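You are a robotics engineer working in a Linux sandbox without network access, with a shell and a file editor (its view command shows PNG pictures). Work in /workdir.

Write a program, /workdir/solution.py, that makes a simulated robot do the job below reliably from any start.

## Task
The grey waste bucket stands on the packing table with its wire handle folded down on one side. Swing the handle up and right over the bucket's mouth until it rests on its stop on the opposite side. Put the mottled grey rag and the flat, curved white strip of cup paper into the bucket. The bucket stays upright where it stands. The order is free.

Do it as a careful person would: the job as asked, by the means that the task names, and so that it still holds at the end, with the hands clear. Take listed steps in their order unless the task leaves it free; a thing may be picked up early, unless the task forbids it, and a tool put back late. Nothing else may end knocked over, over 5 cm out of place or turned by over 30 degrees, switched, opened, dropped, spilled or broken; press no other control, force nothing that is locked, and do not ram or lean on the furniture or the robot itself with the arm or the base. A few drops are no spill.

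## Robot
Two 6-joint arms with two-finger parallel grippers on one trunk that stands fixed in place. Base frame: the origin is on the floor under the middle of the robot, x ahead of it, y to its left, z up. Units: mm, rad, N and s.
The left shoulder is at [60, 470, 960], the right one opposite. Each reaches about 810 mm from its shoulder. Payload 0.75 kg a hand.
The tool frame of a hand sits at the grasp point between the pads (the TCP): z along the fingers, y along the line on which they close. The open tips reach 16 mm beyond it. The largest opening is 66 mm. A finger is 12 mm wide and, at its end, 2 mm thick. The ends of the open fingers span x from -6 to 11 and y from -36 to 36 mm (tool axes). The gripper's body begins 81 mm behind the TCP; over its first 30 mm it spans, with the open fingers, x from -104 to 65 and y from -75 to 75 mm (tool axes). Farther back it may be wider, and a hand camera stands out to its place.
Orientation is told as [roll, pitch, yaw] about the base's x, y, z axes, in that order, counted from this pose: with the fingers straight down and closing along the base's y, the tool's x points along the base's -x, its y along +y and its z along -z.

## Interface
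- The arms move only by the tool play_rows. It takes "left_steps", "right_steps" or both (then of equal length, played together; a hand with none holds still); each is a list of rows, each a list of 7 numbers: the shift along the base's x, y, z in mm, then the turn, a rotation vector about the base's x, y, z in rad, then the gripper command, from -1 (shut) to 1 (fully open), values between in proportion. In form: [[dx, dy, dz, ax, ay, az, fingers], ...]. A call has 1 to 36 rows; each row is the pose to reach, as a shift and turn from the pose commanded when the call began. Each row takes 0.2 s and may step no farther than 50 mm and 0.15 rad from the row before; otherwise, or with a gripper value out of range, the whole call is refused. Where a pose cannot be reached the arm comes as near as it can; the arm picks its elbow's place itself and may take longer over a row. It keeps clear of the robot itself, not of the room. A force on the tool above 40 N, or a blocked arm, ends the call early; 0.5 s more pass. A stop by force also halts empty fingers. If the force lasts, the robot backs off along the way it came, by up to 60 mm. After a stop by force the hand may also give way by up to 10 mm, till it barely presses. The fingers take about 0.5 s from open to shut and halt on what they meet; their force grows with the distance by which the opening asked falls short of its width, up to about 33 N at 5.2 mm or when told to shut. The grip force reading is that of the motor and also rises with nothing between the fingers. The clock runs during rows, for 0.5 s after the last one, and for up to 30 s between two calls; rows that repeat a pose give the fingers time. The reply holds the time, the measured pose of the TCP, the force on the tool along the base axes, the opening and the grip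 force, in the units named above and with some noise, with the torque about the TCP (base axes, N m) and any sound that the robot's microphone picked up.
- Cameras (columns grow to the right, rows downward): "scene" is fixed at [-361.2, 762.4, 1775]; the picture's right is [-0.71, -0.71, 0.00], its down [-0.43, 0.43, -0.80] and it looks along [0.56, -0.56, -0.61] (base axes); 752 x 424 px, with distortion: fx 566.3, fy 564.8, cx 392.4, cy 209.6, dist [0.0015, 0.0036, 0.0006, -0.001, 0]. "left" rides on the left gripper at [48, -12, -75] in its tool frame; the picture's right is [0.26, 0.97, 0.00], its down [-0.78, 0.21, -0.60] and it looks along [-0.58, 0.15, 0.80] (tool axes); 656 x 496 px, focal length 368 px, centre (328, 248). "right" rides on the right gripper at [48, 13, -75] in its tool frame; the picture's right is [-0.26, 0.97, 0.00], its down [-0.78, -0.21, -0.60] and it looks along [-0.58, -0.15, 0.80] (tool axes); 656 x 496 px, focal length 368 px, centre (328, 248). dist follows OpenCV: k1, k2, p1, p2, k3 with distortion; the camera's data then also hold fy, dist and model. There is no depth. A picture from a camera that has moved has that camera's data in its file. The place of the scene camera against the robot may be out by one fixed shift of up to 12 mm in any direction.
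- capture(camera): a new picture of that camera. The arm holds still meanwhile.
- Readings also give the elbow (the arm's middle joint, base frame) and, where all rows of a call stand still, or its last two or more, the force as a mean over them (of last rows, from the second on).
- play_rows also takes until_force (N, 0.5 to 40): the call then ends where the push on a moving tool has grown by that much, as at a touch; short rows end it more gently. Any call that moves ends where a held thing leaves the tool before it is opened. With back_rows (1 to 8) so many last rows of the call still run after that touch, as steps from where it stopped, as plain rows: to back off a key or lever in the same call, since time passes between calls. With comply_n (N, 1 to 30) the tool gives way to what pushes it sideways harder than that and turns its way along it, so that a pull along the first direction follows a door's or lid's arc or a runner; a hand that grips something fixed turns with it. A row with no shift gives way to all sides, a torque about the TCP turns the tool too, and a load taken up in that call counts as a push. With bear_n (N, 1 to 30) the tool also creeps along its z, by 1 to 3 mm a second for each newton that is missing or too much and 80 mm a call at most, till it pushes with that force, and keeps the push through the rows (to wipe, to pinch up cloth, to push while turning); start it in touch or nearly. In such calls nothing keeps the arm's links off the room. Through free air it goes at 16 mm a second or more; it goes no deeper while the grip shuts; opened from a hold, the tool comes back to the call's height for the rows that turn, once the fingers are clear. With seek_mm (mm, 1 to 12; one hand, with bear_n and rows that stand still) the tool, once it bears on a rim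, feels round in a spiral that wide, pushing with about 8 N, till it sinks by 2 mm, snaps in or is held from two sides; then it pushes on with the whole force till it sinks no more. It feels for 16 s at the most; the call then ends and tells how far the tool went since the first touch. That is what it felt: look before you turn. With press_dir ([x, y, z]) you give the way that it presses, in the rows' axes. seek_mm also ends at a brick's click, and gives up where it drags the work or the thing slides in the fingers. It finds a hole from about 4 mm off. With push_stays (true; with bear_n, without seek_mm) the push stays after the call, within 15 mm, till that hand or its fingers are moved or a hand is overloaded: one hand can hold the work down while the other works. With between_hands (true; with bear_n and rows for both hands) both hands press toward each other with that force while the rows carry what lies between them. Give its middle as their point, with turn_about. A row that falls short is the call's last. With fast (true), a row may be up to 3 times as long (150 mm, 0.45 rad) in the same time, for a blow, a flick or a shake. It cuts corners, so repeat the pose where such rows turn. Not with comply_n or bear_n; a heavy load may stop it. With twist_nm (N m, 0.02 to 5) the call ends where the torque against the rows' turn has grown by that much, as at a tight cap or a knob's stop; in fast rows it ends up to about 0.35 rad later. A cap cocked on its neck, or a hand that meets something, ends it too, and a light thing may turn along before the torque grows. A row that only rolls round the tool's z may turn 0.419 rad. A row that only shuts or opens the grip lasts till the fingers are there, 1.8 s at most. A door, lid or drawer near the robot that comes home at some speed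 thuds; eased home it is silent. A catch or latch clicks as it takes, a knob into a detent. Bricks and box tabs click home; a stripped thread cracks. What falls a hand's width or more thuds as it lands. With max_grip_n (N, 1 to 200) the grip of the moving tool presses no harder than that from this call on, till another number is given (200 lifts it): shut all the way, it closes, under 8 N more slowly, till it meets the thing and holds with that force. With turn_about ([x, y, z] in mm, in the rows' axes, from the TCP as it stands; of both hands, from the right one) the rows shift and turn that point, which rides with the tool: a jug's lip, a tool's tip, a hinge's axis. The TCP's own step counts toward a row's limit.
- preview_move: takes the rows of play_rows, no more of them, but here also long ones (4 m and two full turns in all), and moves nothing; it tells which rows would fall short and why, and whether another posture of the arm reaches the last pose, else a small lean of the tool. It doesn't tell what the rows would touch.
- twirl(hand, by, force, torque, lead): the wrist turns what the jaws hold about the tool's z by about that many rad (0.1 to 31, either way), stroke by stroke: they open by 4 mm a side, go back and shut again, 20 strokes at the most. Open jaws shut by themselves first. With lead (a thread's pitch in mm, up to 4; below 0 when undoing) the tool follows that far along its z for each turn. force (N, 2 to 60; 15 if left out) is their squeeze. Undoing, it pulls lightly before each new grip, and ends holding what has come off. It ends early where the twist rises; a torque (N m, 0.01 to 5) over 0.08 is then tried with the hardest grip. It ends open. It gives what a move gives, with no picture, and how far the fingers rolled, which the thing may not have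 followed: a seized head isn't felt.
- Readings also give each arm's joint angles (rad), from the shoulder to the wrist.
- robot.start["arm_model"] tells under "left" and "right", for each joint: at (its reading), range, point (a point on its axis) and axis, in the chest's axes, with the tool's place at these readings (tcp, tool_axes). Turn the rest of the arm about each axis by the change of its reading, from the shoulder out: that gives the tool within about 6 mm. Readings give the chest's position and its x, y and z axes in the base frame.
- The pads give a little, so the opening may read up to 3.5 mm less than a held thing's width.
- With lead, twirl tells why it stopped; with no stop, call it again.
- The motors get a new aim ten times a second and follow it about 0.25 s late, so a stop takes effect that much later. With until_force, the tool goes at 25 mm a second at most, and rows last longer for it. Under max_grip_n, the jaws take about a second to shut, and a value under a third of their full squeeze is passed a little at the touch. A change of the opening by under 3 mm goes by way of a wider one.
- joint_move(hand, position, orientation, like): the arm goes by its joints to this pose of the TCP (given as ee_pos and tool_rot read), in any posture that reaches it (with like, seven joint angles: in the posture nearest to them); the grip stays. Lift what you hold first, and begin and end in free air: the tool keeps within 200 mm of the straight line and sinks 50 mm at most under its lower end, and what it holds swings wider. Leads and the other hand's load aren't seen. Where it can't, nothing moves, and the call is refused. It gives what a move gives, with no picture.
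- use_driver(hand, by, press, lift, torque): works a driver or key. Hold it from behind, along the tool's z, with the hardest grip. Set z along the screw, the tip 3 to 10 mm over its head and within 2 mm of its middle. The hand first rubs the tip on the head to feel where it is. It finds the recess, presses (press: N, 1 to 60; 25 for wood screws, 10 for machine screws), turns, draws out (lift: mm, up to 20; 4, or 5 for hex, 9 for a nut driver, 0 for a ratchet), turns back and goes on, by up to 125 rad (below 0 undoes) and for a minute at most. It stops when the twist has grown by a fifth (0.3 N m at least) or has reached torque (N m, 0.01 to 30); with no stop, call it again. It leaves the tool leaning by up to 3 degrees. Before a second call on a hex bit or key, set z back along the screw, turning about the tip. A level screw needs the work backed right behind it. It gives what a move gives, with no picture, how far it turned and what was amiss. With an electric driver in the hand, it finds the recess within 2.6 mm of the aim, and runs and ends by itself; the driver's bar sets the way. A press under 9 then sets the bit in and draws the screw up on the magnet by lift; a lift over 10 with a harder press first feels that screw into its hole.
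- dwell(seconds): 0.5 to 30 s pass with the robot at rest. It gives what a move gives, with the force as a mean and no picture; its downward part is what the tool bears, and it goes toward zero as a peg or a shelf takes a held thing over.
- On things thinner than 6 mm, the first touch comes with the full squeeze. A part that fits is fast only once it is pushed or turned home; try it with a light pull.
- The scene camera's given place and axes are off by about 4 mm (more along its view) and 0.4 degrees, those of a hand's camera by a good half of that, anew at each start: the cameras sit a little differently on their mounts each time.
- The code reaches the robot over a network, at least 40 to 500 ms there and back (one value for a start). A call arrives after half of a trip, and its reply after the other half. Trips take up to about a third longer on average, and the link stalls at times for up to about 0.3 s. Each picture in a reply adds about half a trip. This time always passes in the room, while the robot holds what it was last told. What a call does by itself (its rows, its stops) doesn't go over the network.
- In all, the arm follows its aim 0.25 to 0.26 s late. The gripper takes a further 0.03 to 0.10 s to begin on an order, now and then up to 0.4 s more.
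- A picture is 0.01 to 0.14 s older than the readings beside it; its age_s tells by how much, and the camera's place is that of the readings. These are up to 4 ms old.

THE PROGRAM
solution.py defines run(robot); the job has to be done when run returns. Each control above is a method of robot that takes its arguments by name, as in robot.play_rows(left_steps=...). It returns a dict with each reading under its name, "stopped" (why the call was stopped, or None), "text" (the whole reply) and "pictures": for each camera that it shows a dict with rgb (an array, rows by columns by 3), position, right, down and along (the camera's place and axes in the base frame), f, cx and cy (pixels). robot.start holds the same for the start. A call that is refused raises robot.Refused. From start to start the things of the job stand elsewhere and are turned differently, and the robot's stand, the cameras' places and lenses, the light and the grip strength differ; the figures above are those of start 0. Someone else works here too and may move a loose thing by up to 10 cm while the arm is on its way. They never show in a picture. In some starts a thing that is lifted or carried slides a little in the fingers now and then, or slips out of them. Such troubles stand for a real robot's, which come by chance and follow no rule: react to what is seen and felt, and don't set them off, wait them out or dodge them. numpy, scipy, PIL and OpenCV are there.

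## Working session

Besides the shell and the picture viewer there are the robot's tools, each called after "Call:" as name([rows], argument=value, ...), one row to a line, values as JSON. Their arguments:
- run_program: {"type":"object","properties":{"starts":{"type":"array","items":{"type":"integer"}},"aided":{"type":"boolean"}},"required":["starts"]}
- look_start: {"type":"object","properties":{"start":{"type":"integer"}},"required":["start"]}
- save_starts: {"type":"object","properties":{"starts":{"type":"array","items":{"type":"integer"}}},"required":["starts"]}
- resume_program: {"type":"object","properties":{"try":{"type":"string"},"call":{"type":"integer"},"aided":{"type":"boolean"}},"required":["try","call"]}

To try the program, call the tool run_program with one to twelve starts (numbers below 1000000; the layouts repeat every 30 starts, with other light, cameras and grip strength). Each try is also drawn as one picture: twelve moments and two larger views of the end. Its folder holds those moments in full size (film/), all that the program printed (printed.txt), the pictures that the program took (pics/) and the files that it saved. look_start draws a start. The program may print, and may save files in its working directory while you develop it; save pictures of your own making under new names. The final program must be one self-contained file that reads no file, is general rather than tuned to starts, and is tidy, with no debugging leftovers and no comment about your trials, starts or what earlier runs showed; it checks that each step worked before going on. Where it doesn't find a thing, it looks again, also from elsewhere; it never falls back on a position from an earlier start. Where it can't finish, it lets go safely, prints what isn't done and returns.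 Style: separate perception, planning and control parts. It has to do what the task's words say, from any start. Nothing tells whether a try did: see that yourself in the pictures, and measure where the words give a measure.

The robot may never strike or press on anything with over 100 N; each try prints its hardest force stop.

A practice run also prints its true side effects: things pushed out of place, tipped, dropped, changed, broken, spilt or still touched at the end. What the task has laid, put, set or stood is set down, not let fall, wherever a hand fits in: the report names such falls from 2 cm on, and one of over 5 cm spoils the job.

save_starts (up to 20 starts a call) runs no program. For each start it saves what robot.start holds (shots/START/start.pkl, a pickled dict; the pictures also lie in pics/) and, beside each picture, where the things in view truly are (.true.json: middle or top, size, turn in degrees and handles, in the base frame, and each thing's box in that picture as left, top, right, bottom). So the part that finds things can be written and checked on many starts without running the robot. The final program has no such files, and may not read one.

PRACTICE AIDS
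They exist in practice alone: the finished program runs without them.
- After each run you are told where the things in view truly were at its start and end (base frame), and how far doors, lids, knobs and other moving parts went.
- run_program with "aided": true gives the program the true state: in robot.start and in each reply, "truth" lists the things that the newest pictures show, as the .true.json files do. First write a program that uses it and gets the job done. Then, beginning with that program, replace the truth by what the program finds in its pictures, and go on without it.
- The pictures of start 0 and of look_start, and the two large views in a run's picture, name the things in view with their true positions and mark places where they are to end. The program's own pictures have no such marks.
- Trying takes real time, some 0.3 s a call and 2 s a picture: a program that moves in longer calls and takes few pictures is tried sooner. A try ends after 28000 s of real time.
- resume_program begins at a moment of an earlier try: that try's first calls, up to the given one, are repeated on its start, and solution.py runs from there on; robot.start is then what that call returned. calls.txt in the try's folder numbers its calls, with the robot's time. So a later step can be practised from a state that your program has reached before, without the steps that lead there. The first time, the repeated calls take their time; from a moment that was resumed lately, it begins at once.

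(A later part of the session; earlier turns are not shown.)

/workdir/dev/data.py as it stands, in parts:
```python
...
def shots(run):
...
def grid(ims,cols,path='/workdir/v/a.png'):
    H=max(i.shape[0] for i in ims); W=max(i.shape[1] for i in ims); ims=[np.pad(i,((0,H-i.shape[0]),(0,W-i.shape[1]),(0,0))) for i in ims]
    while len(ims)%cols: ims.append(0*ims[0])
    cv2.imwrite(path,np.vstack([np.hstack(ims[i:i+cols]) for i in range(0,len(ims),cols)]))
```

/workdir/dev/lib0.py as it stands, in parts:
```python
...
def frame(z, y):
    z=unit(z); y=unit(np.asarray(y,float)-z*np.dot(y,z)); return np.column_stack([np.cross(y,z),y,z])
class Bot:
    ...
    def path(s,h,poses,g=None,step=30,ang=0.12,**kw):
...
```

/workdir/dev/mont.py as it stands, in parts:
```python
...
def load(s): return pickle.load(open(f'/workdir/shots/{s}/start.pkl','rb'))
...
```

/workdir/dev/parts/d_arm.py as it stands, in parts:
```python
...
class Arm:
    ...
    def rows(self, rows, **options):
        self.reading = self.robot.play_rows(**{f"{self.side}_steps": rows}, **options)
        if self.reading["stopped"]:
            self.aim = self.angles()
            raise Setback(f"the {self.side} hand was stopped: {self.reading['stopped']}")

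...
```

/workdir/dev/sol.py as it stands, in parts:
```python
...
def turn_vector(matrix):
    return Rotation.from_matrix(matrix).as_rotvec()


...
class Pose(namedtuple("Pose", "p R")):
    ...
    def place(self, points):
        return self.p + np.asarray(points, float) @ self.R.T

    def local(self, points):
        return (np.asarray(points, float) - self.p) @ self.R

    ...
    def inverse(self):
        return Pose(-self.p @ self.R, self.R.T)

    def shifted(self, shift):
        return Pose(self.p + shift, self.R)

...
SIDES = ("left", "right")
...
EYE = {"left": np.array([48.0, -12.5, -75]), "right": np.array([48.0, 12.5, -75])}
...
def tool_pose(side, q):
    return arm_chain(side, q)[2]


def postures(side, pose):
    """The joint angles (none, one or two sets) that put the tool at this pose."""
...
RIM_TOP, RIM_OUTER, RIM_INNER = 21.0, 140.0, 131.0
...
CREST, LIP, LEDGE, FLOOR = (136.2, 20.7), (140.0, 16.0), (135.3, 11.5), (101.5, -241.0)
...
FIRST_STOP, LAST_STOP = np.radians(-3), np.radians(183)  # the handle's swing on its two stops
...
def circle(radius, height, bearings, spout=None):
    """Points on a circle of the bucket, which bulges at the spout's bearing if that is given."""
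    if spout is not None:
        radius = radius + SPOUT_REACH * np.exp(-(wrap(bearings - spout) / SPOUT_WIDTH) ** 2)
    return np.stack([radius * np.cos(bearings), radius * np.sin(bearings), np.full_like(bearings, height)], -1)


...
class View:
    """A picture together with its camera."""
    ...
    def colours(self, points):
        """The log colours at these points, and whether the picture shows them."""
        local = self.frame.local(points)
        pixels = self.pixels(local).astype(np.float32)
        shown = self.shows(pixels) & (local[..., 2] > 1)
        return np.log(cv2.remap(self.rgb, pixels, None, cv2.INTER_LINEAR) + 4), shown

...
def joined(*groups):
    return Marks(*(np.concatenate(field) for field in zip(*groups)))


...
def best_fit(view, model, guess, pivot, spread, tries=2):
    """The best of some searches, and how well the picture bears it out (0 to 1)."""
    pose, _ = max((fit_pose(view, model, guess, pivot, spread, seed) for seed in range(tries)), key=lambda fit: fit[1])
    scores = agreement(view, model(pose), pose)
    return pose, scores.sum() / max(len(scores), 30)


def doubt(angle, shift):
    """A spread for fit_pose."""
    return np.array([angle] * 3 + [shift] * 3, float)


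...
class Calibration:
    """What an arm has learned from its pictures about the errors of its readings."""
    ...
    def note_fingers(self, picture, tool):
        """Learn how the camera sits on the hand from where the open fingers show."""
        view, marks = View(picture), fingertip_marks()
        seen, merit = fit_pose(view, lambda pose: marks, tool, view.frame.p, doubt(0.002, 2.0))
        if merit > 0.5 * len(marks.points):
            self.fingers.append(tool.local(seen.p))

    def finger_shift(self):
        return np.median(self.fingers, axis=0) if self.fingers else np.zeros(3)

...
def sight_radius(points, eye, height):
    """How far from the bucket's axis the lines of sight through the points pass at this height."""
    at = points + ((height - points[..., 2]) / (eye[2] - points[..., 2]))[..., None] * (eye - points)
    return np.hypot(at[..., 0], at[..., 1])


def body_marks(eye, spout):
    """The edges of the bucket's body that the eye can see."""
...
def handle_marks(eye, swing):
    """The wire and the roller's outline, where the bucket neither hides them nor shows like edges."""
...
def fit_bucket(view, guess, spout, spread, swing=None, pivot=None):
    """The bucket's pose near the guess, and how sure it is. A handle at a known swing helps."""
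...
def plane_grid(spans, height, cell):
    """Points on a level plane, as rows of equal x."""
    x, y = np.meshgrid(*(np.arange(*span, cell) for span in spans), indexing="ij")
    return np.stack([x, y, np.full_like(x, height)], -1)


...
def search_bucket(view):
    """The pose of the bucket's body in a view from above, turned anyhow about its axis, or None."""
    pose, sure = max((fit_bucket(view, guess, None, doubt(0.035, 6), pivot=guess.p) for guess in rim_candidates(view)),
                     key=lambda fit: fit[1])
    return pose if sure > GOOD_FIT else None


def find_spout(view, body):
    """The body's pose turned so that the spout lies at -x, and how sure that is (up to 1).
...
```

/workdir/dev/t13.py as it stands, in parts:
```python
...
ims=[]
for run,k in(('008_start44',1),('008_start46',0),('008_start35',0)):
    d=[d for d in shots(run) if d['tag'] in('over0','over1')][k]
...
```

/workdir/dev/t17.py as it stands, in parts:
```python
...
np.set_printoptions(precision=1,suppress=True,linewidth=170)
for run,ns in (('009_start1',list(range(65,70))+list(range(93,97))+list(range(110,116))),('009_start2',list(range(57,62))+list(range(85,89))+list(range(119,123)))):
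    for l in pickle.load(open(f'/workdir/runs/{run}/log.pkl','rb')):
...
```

View /workdir/v/a.png

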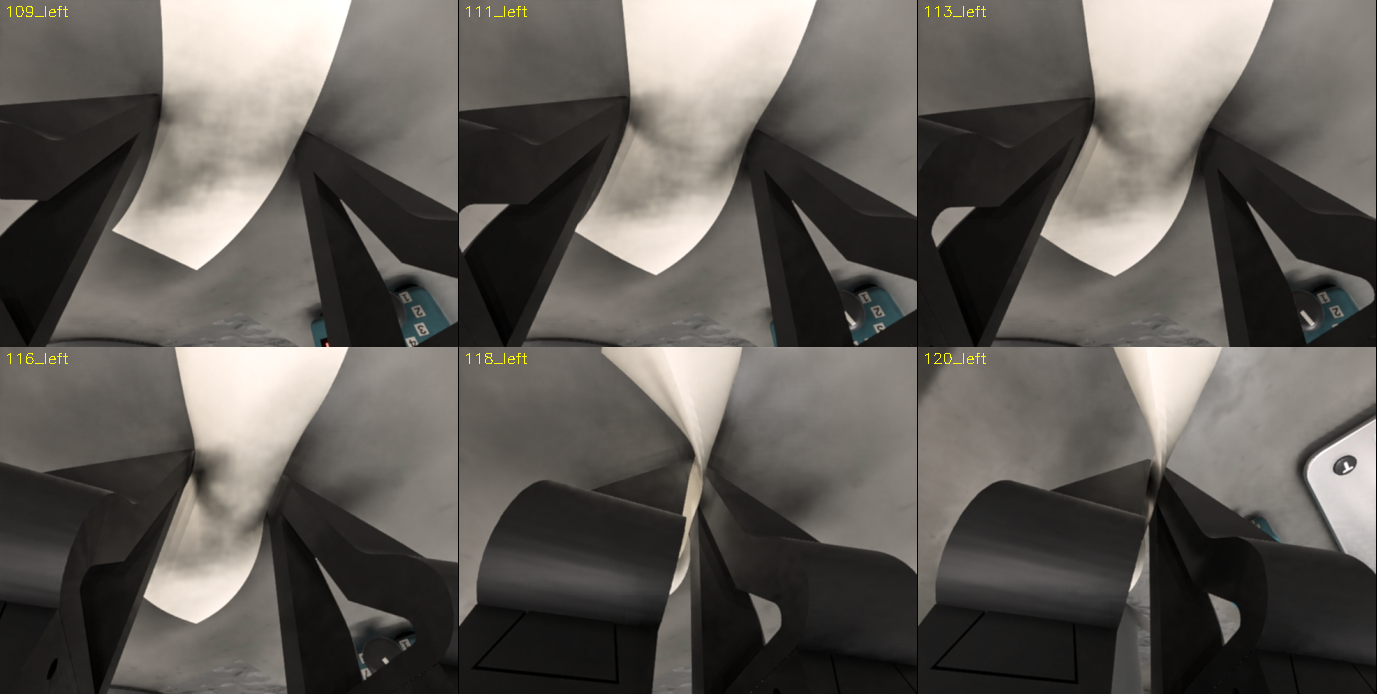

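```bash
cd /workdir/dev && cat t12.py | head -40; python3 - <<'E'
from data import *
for s in shots('008_start30'): print(s['n'],s['tag'],s['side'],s['tool'].p)
E
```

```text
from data import *
import time
runs=sorted(r.split('/')[-1] for r in glob.glob('/workdir/runs/008*'))
for run in runs:
    s=run[-2:]
    for d in shots(run):
        if d['tag'] not in('over0','over1'): continue
        v=View(d['pic'],d['side']); body=search_bucket(v); F,su=find_spout(v,body)
        y0=np.degrees(turn_vector(F.R@d['B'].R.T)[2])
        G,_=fit_bucket(v,d['B'],np.pi,doubt(.04,6),pivot=d['tool'].p); vis=v.shows(v.project(G.place(circle(142,20,np.pi+np.radians(np.arange(-20,21)))))).mean()
        s+=' | %.2f vis %.1f yaw%6.1f (%4.1f)'%(su,vis,y0,np.degrees(turn_vector(G.R@d['B'].R.T)[2]))
    print(s)
2 survey left [ 310.5  221.8 1217.2]
4 over0 left [ 390.   107.5 1340.8]
6 over1 left [ 423.9  103.5 1274.5]
9 near left [235.5 368.5 956.9]
12 survey right [ 309.9 -222.3 1217.7]
14 over0 right [ 388.3  -26.1 1333.6]
16 over1 right [ 389.2   49.5 1265.4]
18 near right [ 216.2 -188.6  951.4]
```

```bash
cd /workdir/dev && cat > t18.py <<'E'
from data import *
import os
runs=sorted(r.split('/')[-1] for r in glob.glob('/workdir/runs/008*'))
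if not os.path.exists('t18.pkl'):
    D={}
    for run in runs:
        D[run]=[]
        for d in shots(run):
            if d['tag']=='survey': continue
            v=View(d['pic'],d['side']); c=Calibration(d['side']); c.note_fingers(d['pic'],d['tool'])
            mount=(d['tool'].inverse()@v.frame).shifted(-c.finger_shift()); v.frame=d['tool']@mount
            if d['tag']=='near':
                G,su=best_fit(v,lambda p:joined(body_marks(p.local(v.frame.p),np.pi),handle_marks(p.local(v.frame.p),FIRST_STOP)),d['B'],v.frame.p,doubt(.04,8),6)
            else:
                body=search_bucket(v); F,su=find_spout(v,body)
                G,su=fit_bucket(v,F,np.pi,doubt(.012,2),pivot=F.p)
            qs=postures(d['side'],d['tool']); q=max(qs,key=lambda q:q[4])
            D[run].append(dict(tag=d['tag'],side=d['side'],q=q,seen=d['tool'].inverse()@G,B=d['B'],su=su,n=len(qs)))
    pickle.dump(D,open('t18.pkl','wb'))
D=pickle.load(open('t18.pkl','rb'))
SP=np.array([0.02, 0.02, 0.02, 0.05, 0.04, 0.04])
def solve(S,link,x0):
    def mis(o):
        o=dict(zip(SIDES,o.reshape(2,6))); rows=[o[s]/SP for s in SIDES]; last=None
        for d in S:
            f=tool_pose(d['side'],d['q']+o[d['side']])@d['seen']; sg=.5+.012*np.linalg.norm(d['seen'].p-EYE[d['side']])
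            rows.append(np.r_[f.R[:2,2]/.007,(f.p[2]-995)/sg])
            if link and last is not None: rows.append((f.p[:2]-last)/(link*sg))
            last=f.p[:2]
        return np.concatenate(rows)
    return least_squares(mis,x0,loss='soft_l1',f_scale=2,x_scale=.01).x
for link in (0,1,.5,.25):
  print('link',link); E=[]
  for run in runs:
    over=[d for d in D[run] if d['tag']!='near']; x=np.zeros(12)
    for k in range(len(over)): x=solve(over[:k+1],link,x)
    o=dict(zip(SIDES,x.reshape(2,6))); F=lambda d:tool_pose(d['side'],d['q']+o[d['side']])@d['seen']
    last=F(over[-1]).p; s=run[-2:]+' err %s'%(last-over[0]['B'].p)
    for d in D[run]:
        if d['tag']=='near': f=F(d); s+=' | %s %.2f %s tilt %.1f'%(d['side'][0],d['su'],f.p-[*last[:2],995],np.degrees(np.hypot(*f.R[:2,2]))); E.append([np.linalg.norm(f.p-[*last[:2],995]),np.degrees(np.hypot(*f.R[:2,2])),np.linalg.norm((last-over[0]['B'].p)[:2])])
    if link in(0,.5): print(s)
  print(np.median(E,0),np.max(E,0))
E
python3 t18.py
```

```text
link 0
30 err [-11.5   0.8  -2.6] | l 0.00 [12.8  0.9  2.9] tilt 1.1 | r 0.00 [16.8 -8.1 -0.5] tilt 1.9
35 err [-17.7  -9.3  -1.7] | l 0.00 [ 18.6  20.  -13.9] tilt 3.0 | r 0.00 [15.7  3.  -6.2] tilt 1.8
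36 err [  5.6 -11.1  -2.4] | l 0.00 [ 5.9 16.5  3.9] tilt 0.6 | r 0.00 [-14.   14.8  -0.3] tilt 2.5
37 err [0.3 3.3 3. ] | l 0.00 [9.1 6.  0.8] tilt 0.8 | r 0.00 [-0.5 -0.8  5.2] tilt 1.0
39 err [-14.1   7.5  -0.8] | l 0.00 [  8.6 -11.5   3.5] tilt 1.8 | r 0.00 [ 11.  -17.9 -19.4] tilt 3.5
41 err [  5.  -18.2   0.8] | l 0.00 [-15.7   8.1   4.1] tilt 0.8 | r 0.00 [-13.5  28.7  15.2] tilt 2.0
42 err [-6.5 -2.8 -2.7] | l 0.00 [ 2.7 -1.5  6.9] tilt 2.1 | r 0.00 [ 8.  -1.8 -1.5] tilt 0.9
43 err [-14.1  -4.5  -1.8] | l 0.00 [12.6  1.5  8.5] tilt 1.3 | r 0.00 [  9.9  -1.4 -10.5] tilt 2.8
44 err [-15.2  10.8  -0.6] | l 0.00 [  1.6  -5.  -22.1] tilt 5.5 | r 0.00 [ 28.7 -22.1   2.4] tilt 3.0
45 err [-1.3 -5.8  0.7] | l 0.00 [21. 18.  9.] tilt 1.6 | r 0.00 [-6.6  6.4 -7.8] tilt 2.4
46 err [4.5 4.9 0.7] | l 0.00 [-10.1 -10.5   8.8] tilt 2.5 | r 0.00 [11.1 -1.2 31. ] tilt 4.8
47 err [-13.8 -20.4  -1.6] | l 0.00 [16.4 21.8  1.9] tilt 3.3 | r 0.00 [  1.   17.2 -15.2] tilt 3.2
[18.   2.  13.6] [36.3  5.5 24.6]
link 1
[18.6  1.8  8.3] [37.   5.2 21.6]
link 0.5
30 err [-6.6  3.3 -4.7] | l 0.00 [ 5.7 -3.5  2.8] tilt 1.4 | r 0.00 [ 17.5 -12.5   0. ] tilt 1.0
35 err [-20.8  -3.3  -3.6] | l 0.00 [ 13.5   6.2 -14.1] tilt 3.0 | r 0.00 [13.9  2.3 -7.3] tilt 1.9
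36 err [-4.  -0.9 -4. ] | l 0.00 [12.   1.4  3.9] tilt 0.7 | r 0.00 [-14.6  12.9  -0.7] tilt 2.4
37 err [-2.9  3.1  4.4] | l 0.00 [16.7  9.4  1.3] tilt 0.3 | r 0.00 [0.2 0.6 5.7] tilt 1.2
39 err [-8.1  2.3 -0.2] | l 0.00 [-3.  -9.9  2.9] tilt 1.4 | r 0.00 [ 11.6 -17.7 -18.9] tilt 3.5
41 err [-5.6 -6.7 -1.3] | l 0.00 [-15.4 -13.8   3.2] tilt 0.3 | r 0.00 [-17.4  28.   13.6] tilt 1.7
42 err [-4.5  4.7 -5.8] | l 0.00 [-12.1 -20.8   6.7] tilt 1.2 | r 0.00 [ 4.9 -5.3 -3.5] tilt 1.2
43 err [-8.4 -1.8 -3.7] | l 0.00 [ -3.1 -10.2   8.7] tilt 1.2 | r 0.00 [ 14.8  -7.1 -11. ] tilt 1.8
44 err [-10.1   8.   -1.1] | l 0.00 [-13.9  -8.9 -23.6] tilt 5.1 | r 0.00 [ 28.7 -23.    2.2] tilt 2.7
45 err [-5.5 -2.3  0.6] | l 0.00 [22.1 10.2  8.9] tilt 1.7 | r 0.00 [-8.   7.3 -8.7] tilt 1.9
46 err [2.4 3.2 2.2] | l 0.00 [4.6 2.4 8.3] tilt 2.6 | r 0.00 [12.8 -0.8 31.5] tilt 4.6
47 err [-14.9 -12.8  -5.8] | l 0.00 [ -9.1 -14.    2.6] tilt 1.5 | r 0.00 [ -2.6  15.1 -18.2] tilt 2.8
[19.6  1.7  7.9] [36.9  5.1 21.1]
link 0.25
[20.1  1.8  7.2] [36.7  5.  19.3]
```

```bash
cd /workdir/dev && cat > t19.py <<'E'
from data import *
import time
from multiprocessing import Pool
D=pickle.load(open('t18.pkl','rb')); runs=sorted(D)
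SP=np.array([0.02, 0.02, 0.02, 0.05, 0.04, 0.04])
def solve(S,link,yawsig,x0):
    def mis(o):
        o=dict(zip(SIDES,o.reshape(2,6))); rows=[o[s]/SP for s in SIDES]; last=None
        for d in S:
            f=tool_pose(d['side'],d['q']+o[d['side']])@d['seen']; sg=.5+.012*np.linalg.norm(d['seen'].p-EYE[d['side']])
            rows.append(np.r_[f.R[:2,2]/.007,(f.p[2]-995)/sg])
            if link and last is not None: rows.append((f.p[:2]-last.p[:2])/(link*sg))
            if yawsig and last is not None: rows.append([turn_vector(f.R@last.R.T)[2]/yawsig])
            last=f
        return np.concatenate(rows)
    r=least_squares(mis,x0,loss='soft_l1',f_scale=2,x_scale=.01); return r.x
if __name__=='__main__':
  for link,ys in ((.5,0),(.5,.02),(.5,.01)):
    E=[]
    for run in runs:
        over=[d for d in D[run] if d['tag']!='near']; x=solve(over,link,ys,np.zeros(12))
        o=dict(zip(SIDES,x.reshape(2,6))); F=lambda d:tool_pose(d['side'],d['q']+o[d['side']])@d['seen']; last=F(over[-1]).p
        E+=[[np.linalg.norm(F(d).p-[*last[:2],995]),np.degrees(np.hypot(*F(d).R[:2,2]))] for d in D[run] if d['tag']=='near']
    print(link,ys,np.median(E,0),np.max(E,0))
  print('all six sightings: offsets and residuals')
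  for run in runs:
    x=solve(D[run],.5,.02,np.zeros(12)); o=dict(zip(SIDES,x.reshape(2,6))); F=[tool_pose(d['side'],d['q']+o[d['side']])@d['seen'] for d in D[run]]
    B=D[run][0]['B']
    print(run[-2:],np.round(x*1000).astype(int),' xy',np.round([np.linalg.norm((f.p-B.p)[:2]) for f in F]).astype(int),'z',np.round([f.p[2]-995 for f in F]).astype(int),'tilt',np.degrees([np.hypot(*f.R[:2,2]) for f in F]))
  print(np.array([d['q'] for d in D[runs[0]]]))
E
python3 t19.py; nproc
```

```text
0.5 0 [19.6  1.7] [36.9  5.1]
0.5 0.02 [20.3  2. ] [36.7  7. ]
0.5 0.01 [20.   2.2] [49.8 11.9]
all six sightings: offsets and residuals
30 [-19  -6   3  -6   5  -9  14   4  -2   8  -3  27]  xy [12 12  8  9  7  0] z [-4 -2  0 -2 -7 -1] tilt [0.5 0.7 0.3 1.6 1.6 0.4]
35 [-28  -5   3  13  36 -22   8  -3  12   7   6   1]  xy [15 16 12 12 12  7] z [  1   1 -11  -2  -4  -7] tilt [1.7 1.5 2.1 1.4 0.9 0.9]
36 [-26 -10  21  -3 -15 -14   1  -2   2  -5   1 -44]  xy [14 13 11 11  7 14] z [-5 -4 -1  3 -3 -1] tilt [0.7 0.7 0.3 1.7 1.6 0.3]
37 [-18 -11  17  -2  -5 -29   8 -11   6   7  -2   0]  xy [5 5 3 5 6 5] z [-5 -3 -3 -5  3  4] tilt [1.2 0.7 0.1 0.8 0.3 0.5]
39 [ 14 -18   4   6  16  34  -3 -12 -12  34  71 -10]  xy [11 11  6  7 11  9] z [  1   3   2   6   8 -11] tilt [0.7 0.9 0.3 1.  1.6 3.2]
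41 [ -3   2 -16   0  10  41   9  -5   8 -12 -23 -18]  xy [10  8 15 16 13 13] z [-2  0  5 -8 -6  7] tilt [0.9 1.  0.2 1.5 1.3 1.3]
42 [  6  -2 -15   1   9  30   9   9  -3   2  -7  16]  xy [5 5 7 8 5 2] z [-2  0  7  0 -7 -2] tilt [0.7 1.  0.4 1.5 0.9 0.1]
43 [  1   8 -11  -3 -13  16   6   6  -4  -6  17  22]  xy [4 3 5 8 2 4] z [-5 -5  6  0 -1 -7] tilt [0.7 0.5 0.9 1.7 1.3 1.1]
44 [ 20   9 -33  54  71  26  10  -4  10   8 -10  59]  xy [11 12  9  8  8 16] z [  7   8 -11  -3  -4   0] tilt [1.6 1.5 4.  1.8 1.9 0.4]
45 [-19 -20  37   0 -33 -33  -2  -2  -6 -14  28 -28]  xy [6 7 3 3 4 8] z [-6 -5  0  0  4 -5] tilt [0.9 1.  0.9 0.9 0.9 1.4]
46 [ 14  -6  -1 -15   0   0  11  -7  25  19 -83  28]  xy [9 5 8 8 5 8] z [-8  0  6 -8 -9 18] tilt [0.6 0.8 0.9 0.9 1.  3.9]
47 [ -6   1  -5   5  -1  32  -3  -1  12 -11  12 -23]  xy [11  7 12 13 11  8] z [  1  -2   3   1  -2 -12] tilt [0.4 1.6 0.4 2.3 1.8 1.4]
[[-0.7  0.1  0.8 -0.5  1.3 -2.3]
 [-0.6  0.2  0.8 -0.5  1.4 -2.4]
 [-0.5 -0.4  2.4 -0.   1.3 -0. ]
 [ 0.9  0.2  0.7  0.2  1.   2.7]
 [ 1.   0.3  0.8  0.2  0.8  2.7]
 [ 1.1 -0.   2.   0.   1.2  0.6]]
2
```

```bash
cd /workdir/dev && cat > t20.py <<'E'
from data import *
ims=[]
sel=[('009_start1',(4,83,127)),('009_start2',(4,75)),('008_start35',(4,)),('008_start41',(14,)),('008_start44',(6,))]
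for run,ns in sel:
    for d in shots(run):
        if d['n'] in ns:
            v=View(d['pic'],d['side']); B=search_bucket(v)
            g=plane_grid(((-190,190),(-190,190)),FLOOR[1],1.0); c,sh=v.colours(B.place(g)); eye=B.local(v.frame.p)
            ins=sight_radius(g,eye,RIM_TOP)<RIM_INNER-8
            im=(np.exp(c)-4)[...,::-1]*(0.35+0.65*(ins&sh))[...,None]; im=(255*(im/255)**.7).astype(np.uint8).copy()
            cv2.circle(im,(190,190),101,(0,255,0),1); cv2.putText(im,f'{run} {d["n"]}',(4,16),0,.5,(0,255,255)); ims.append(im)
grid(ims,4)
E
python3 t20.py
```

```text
(no output)
```

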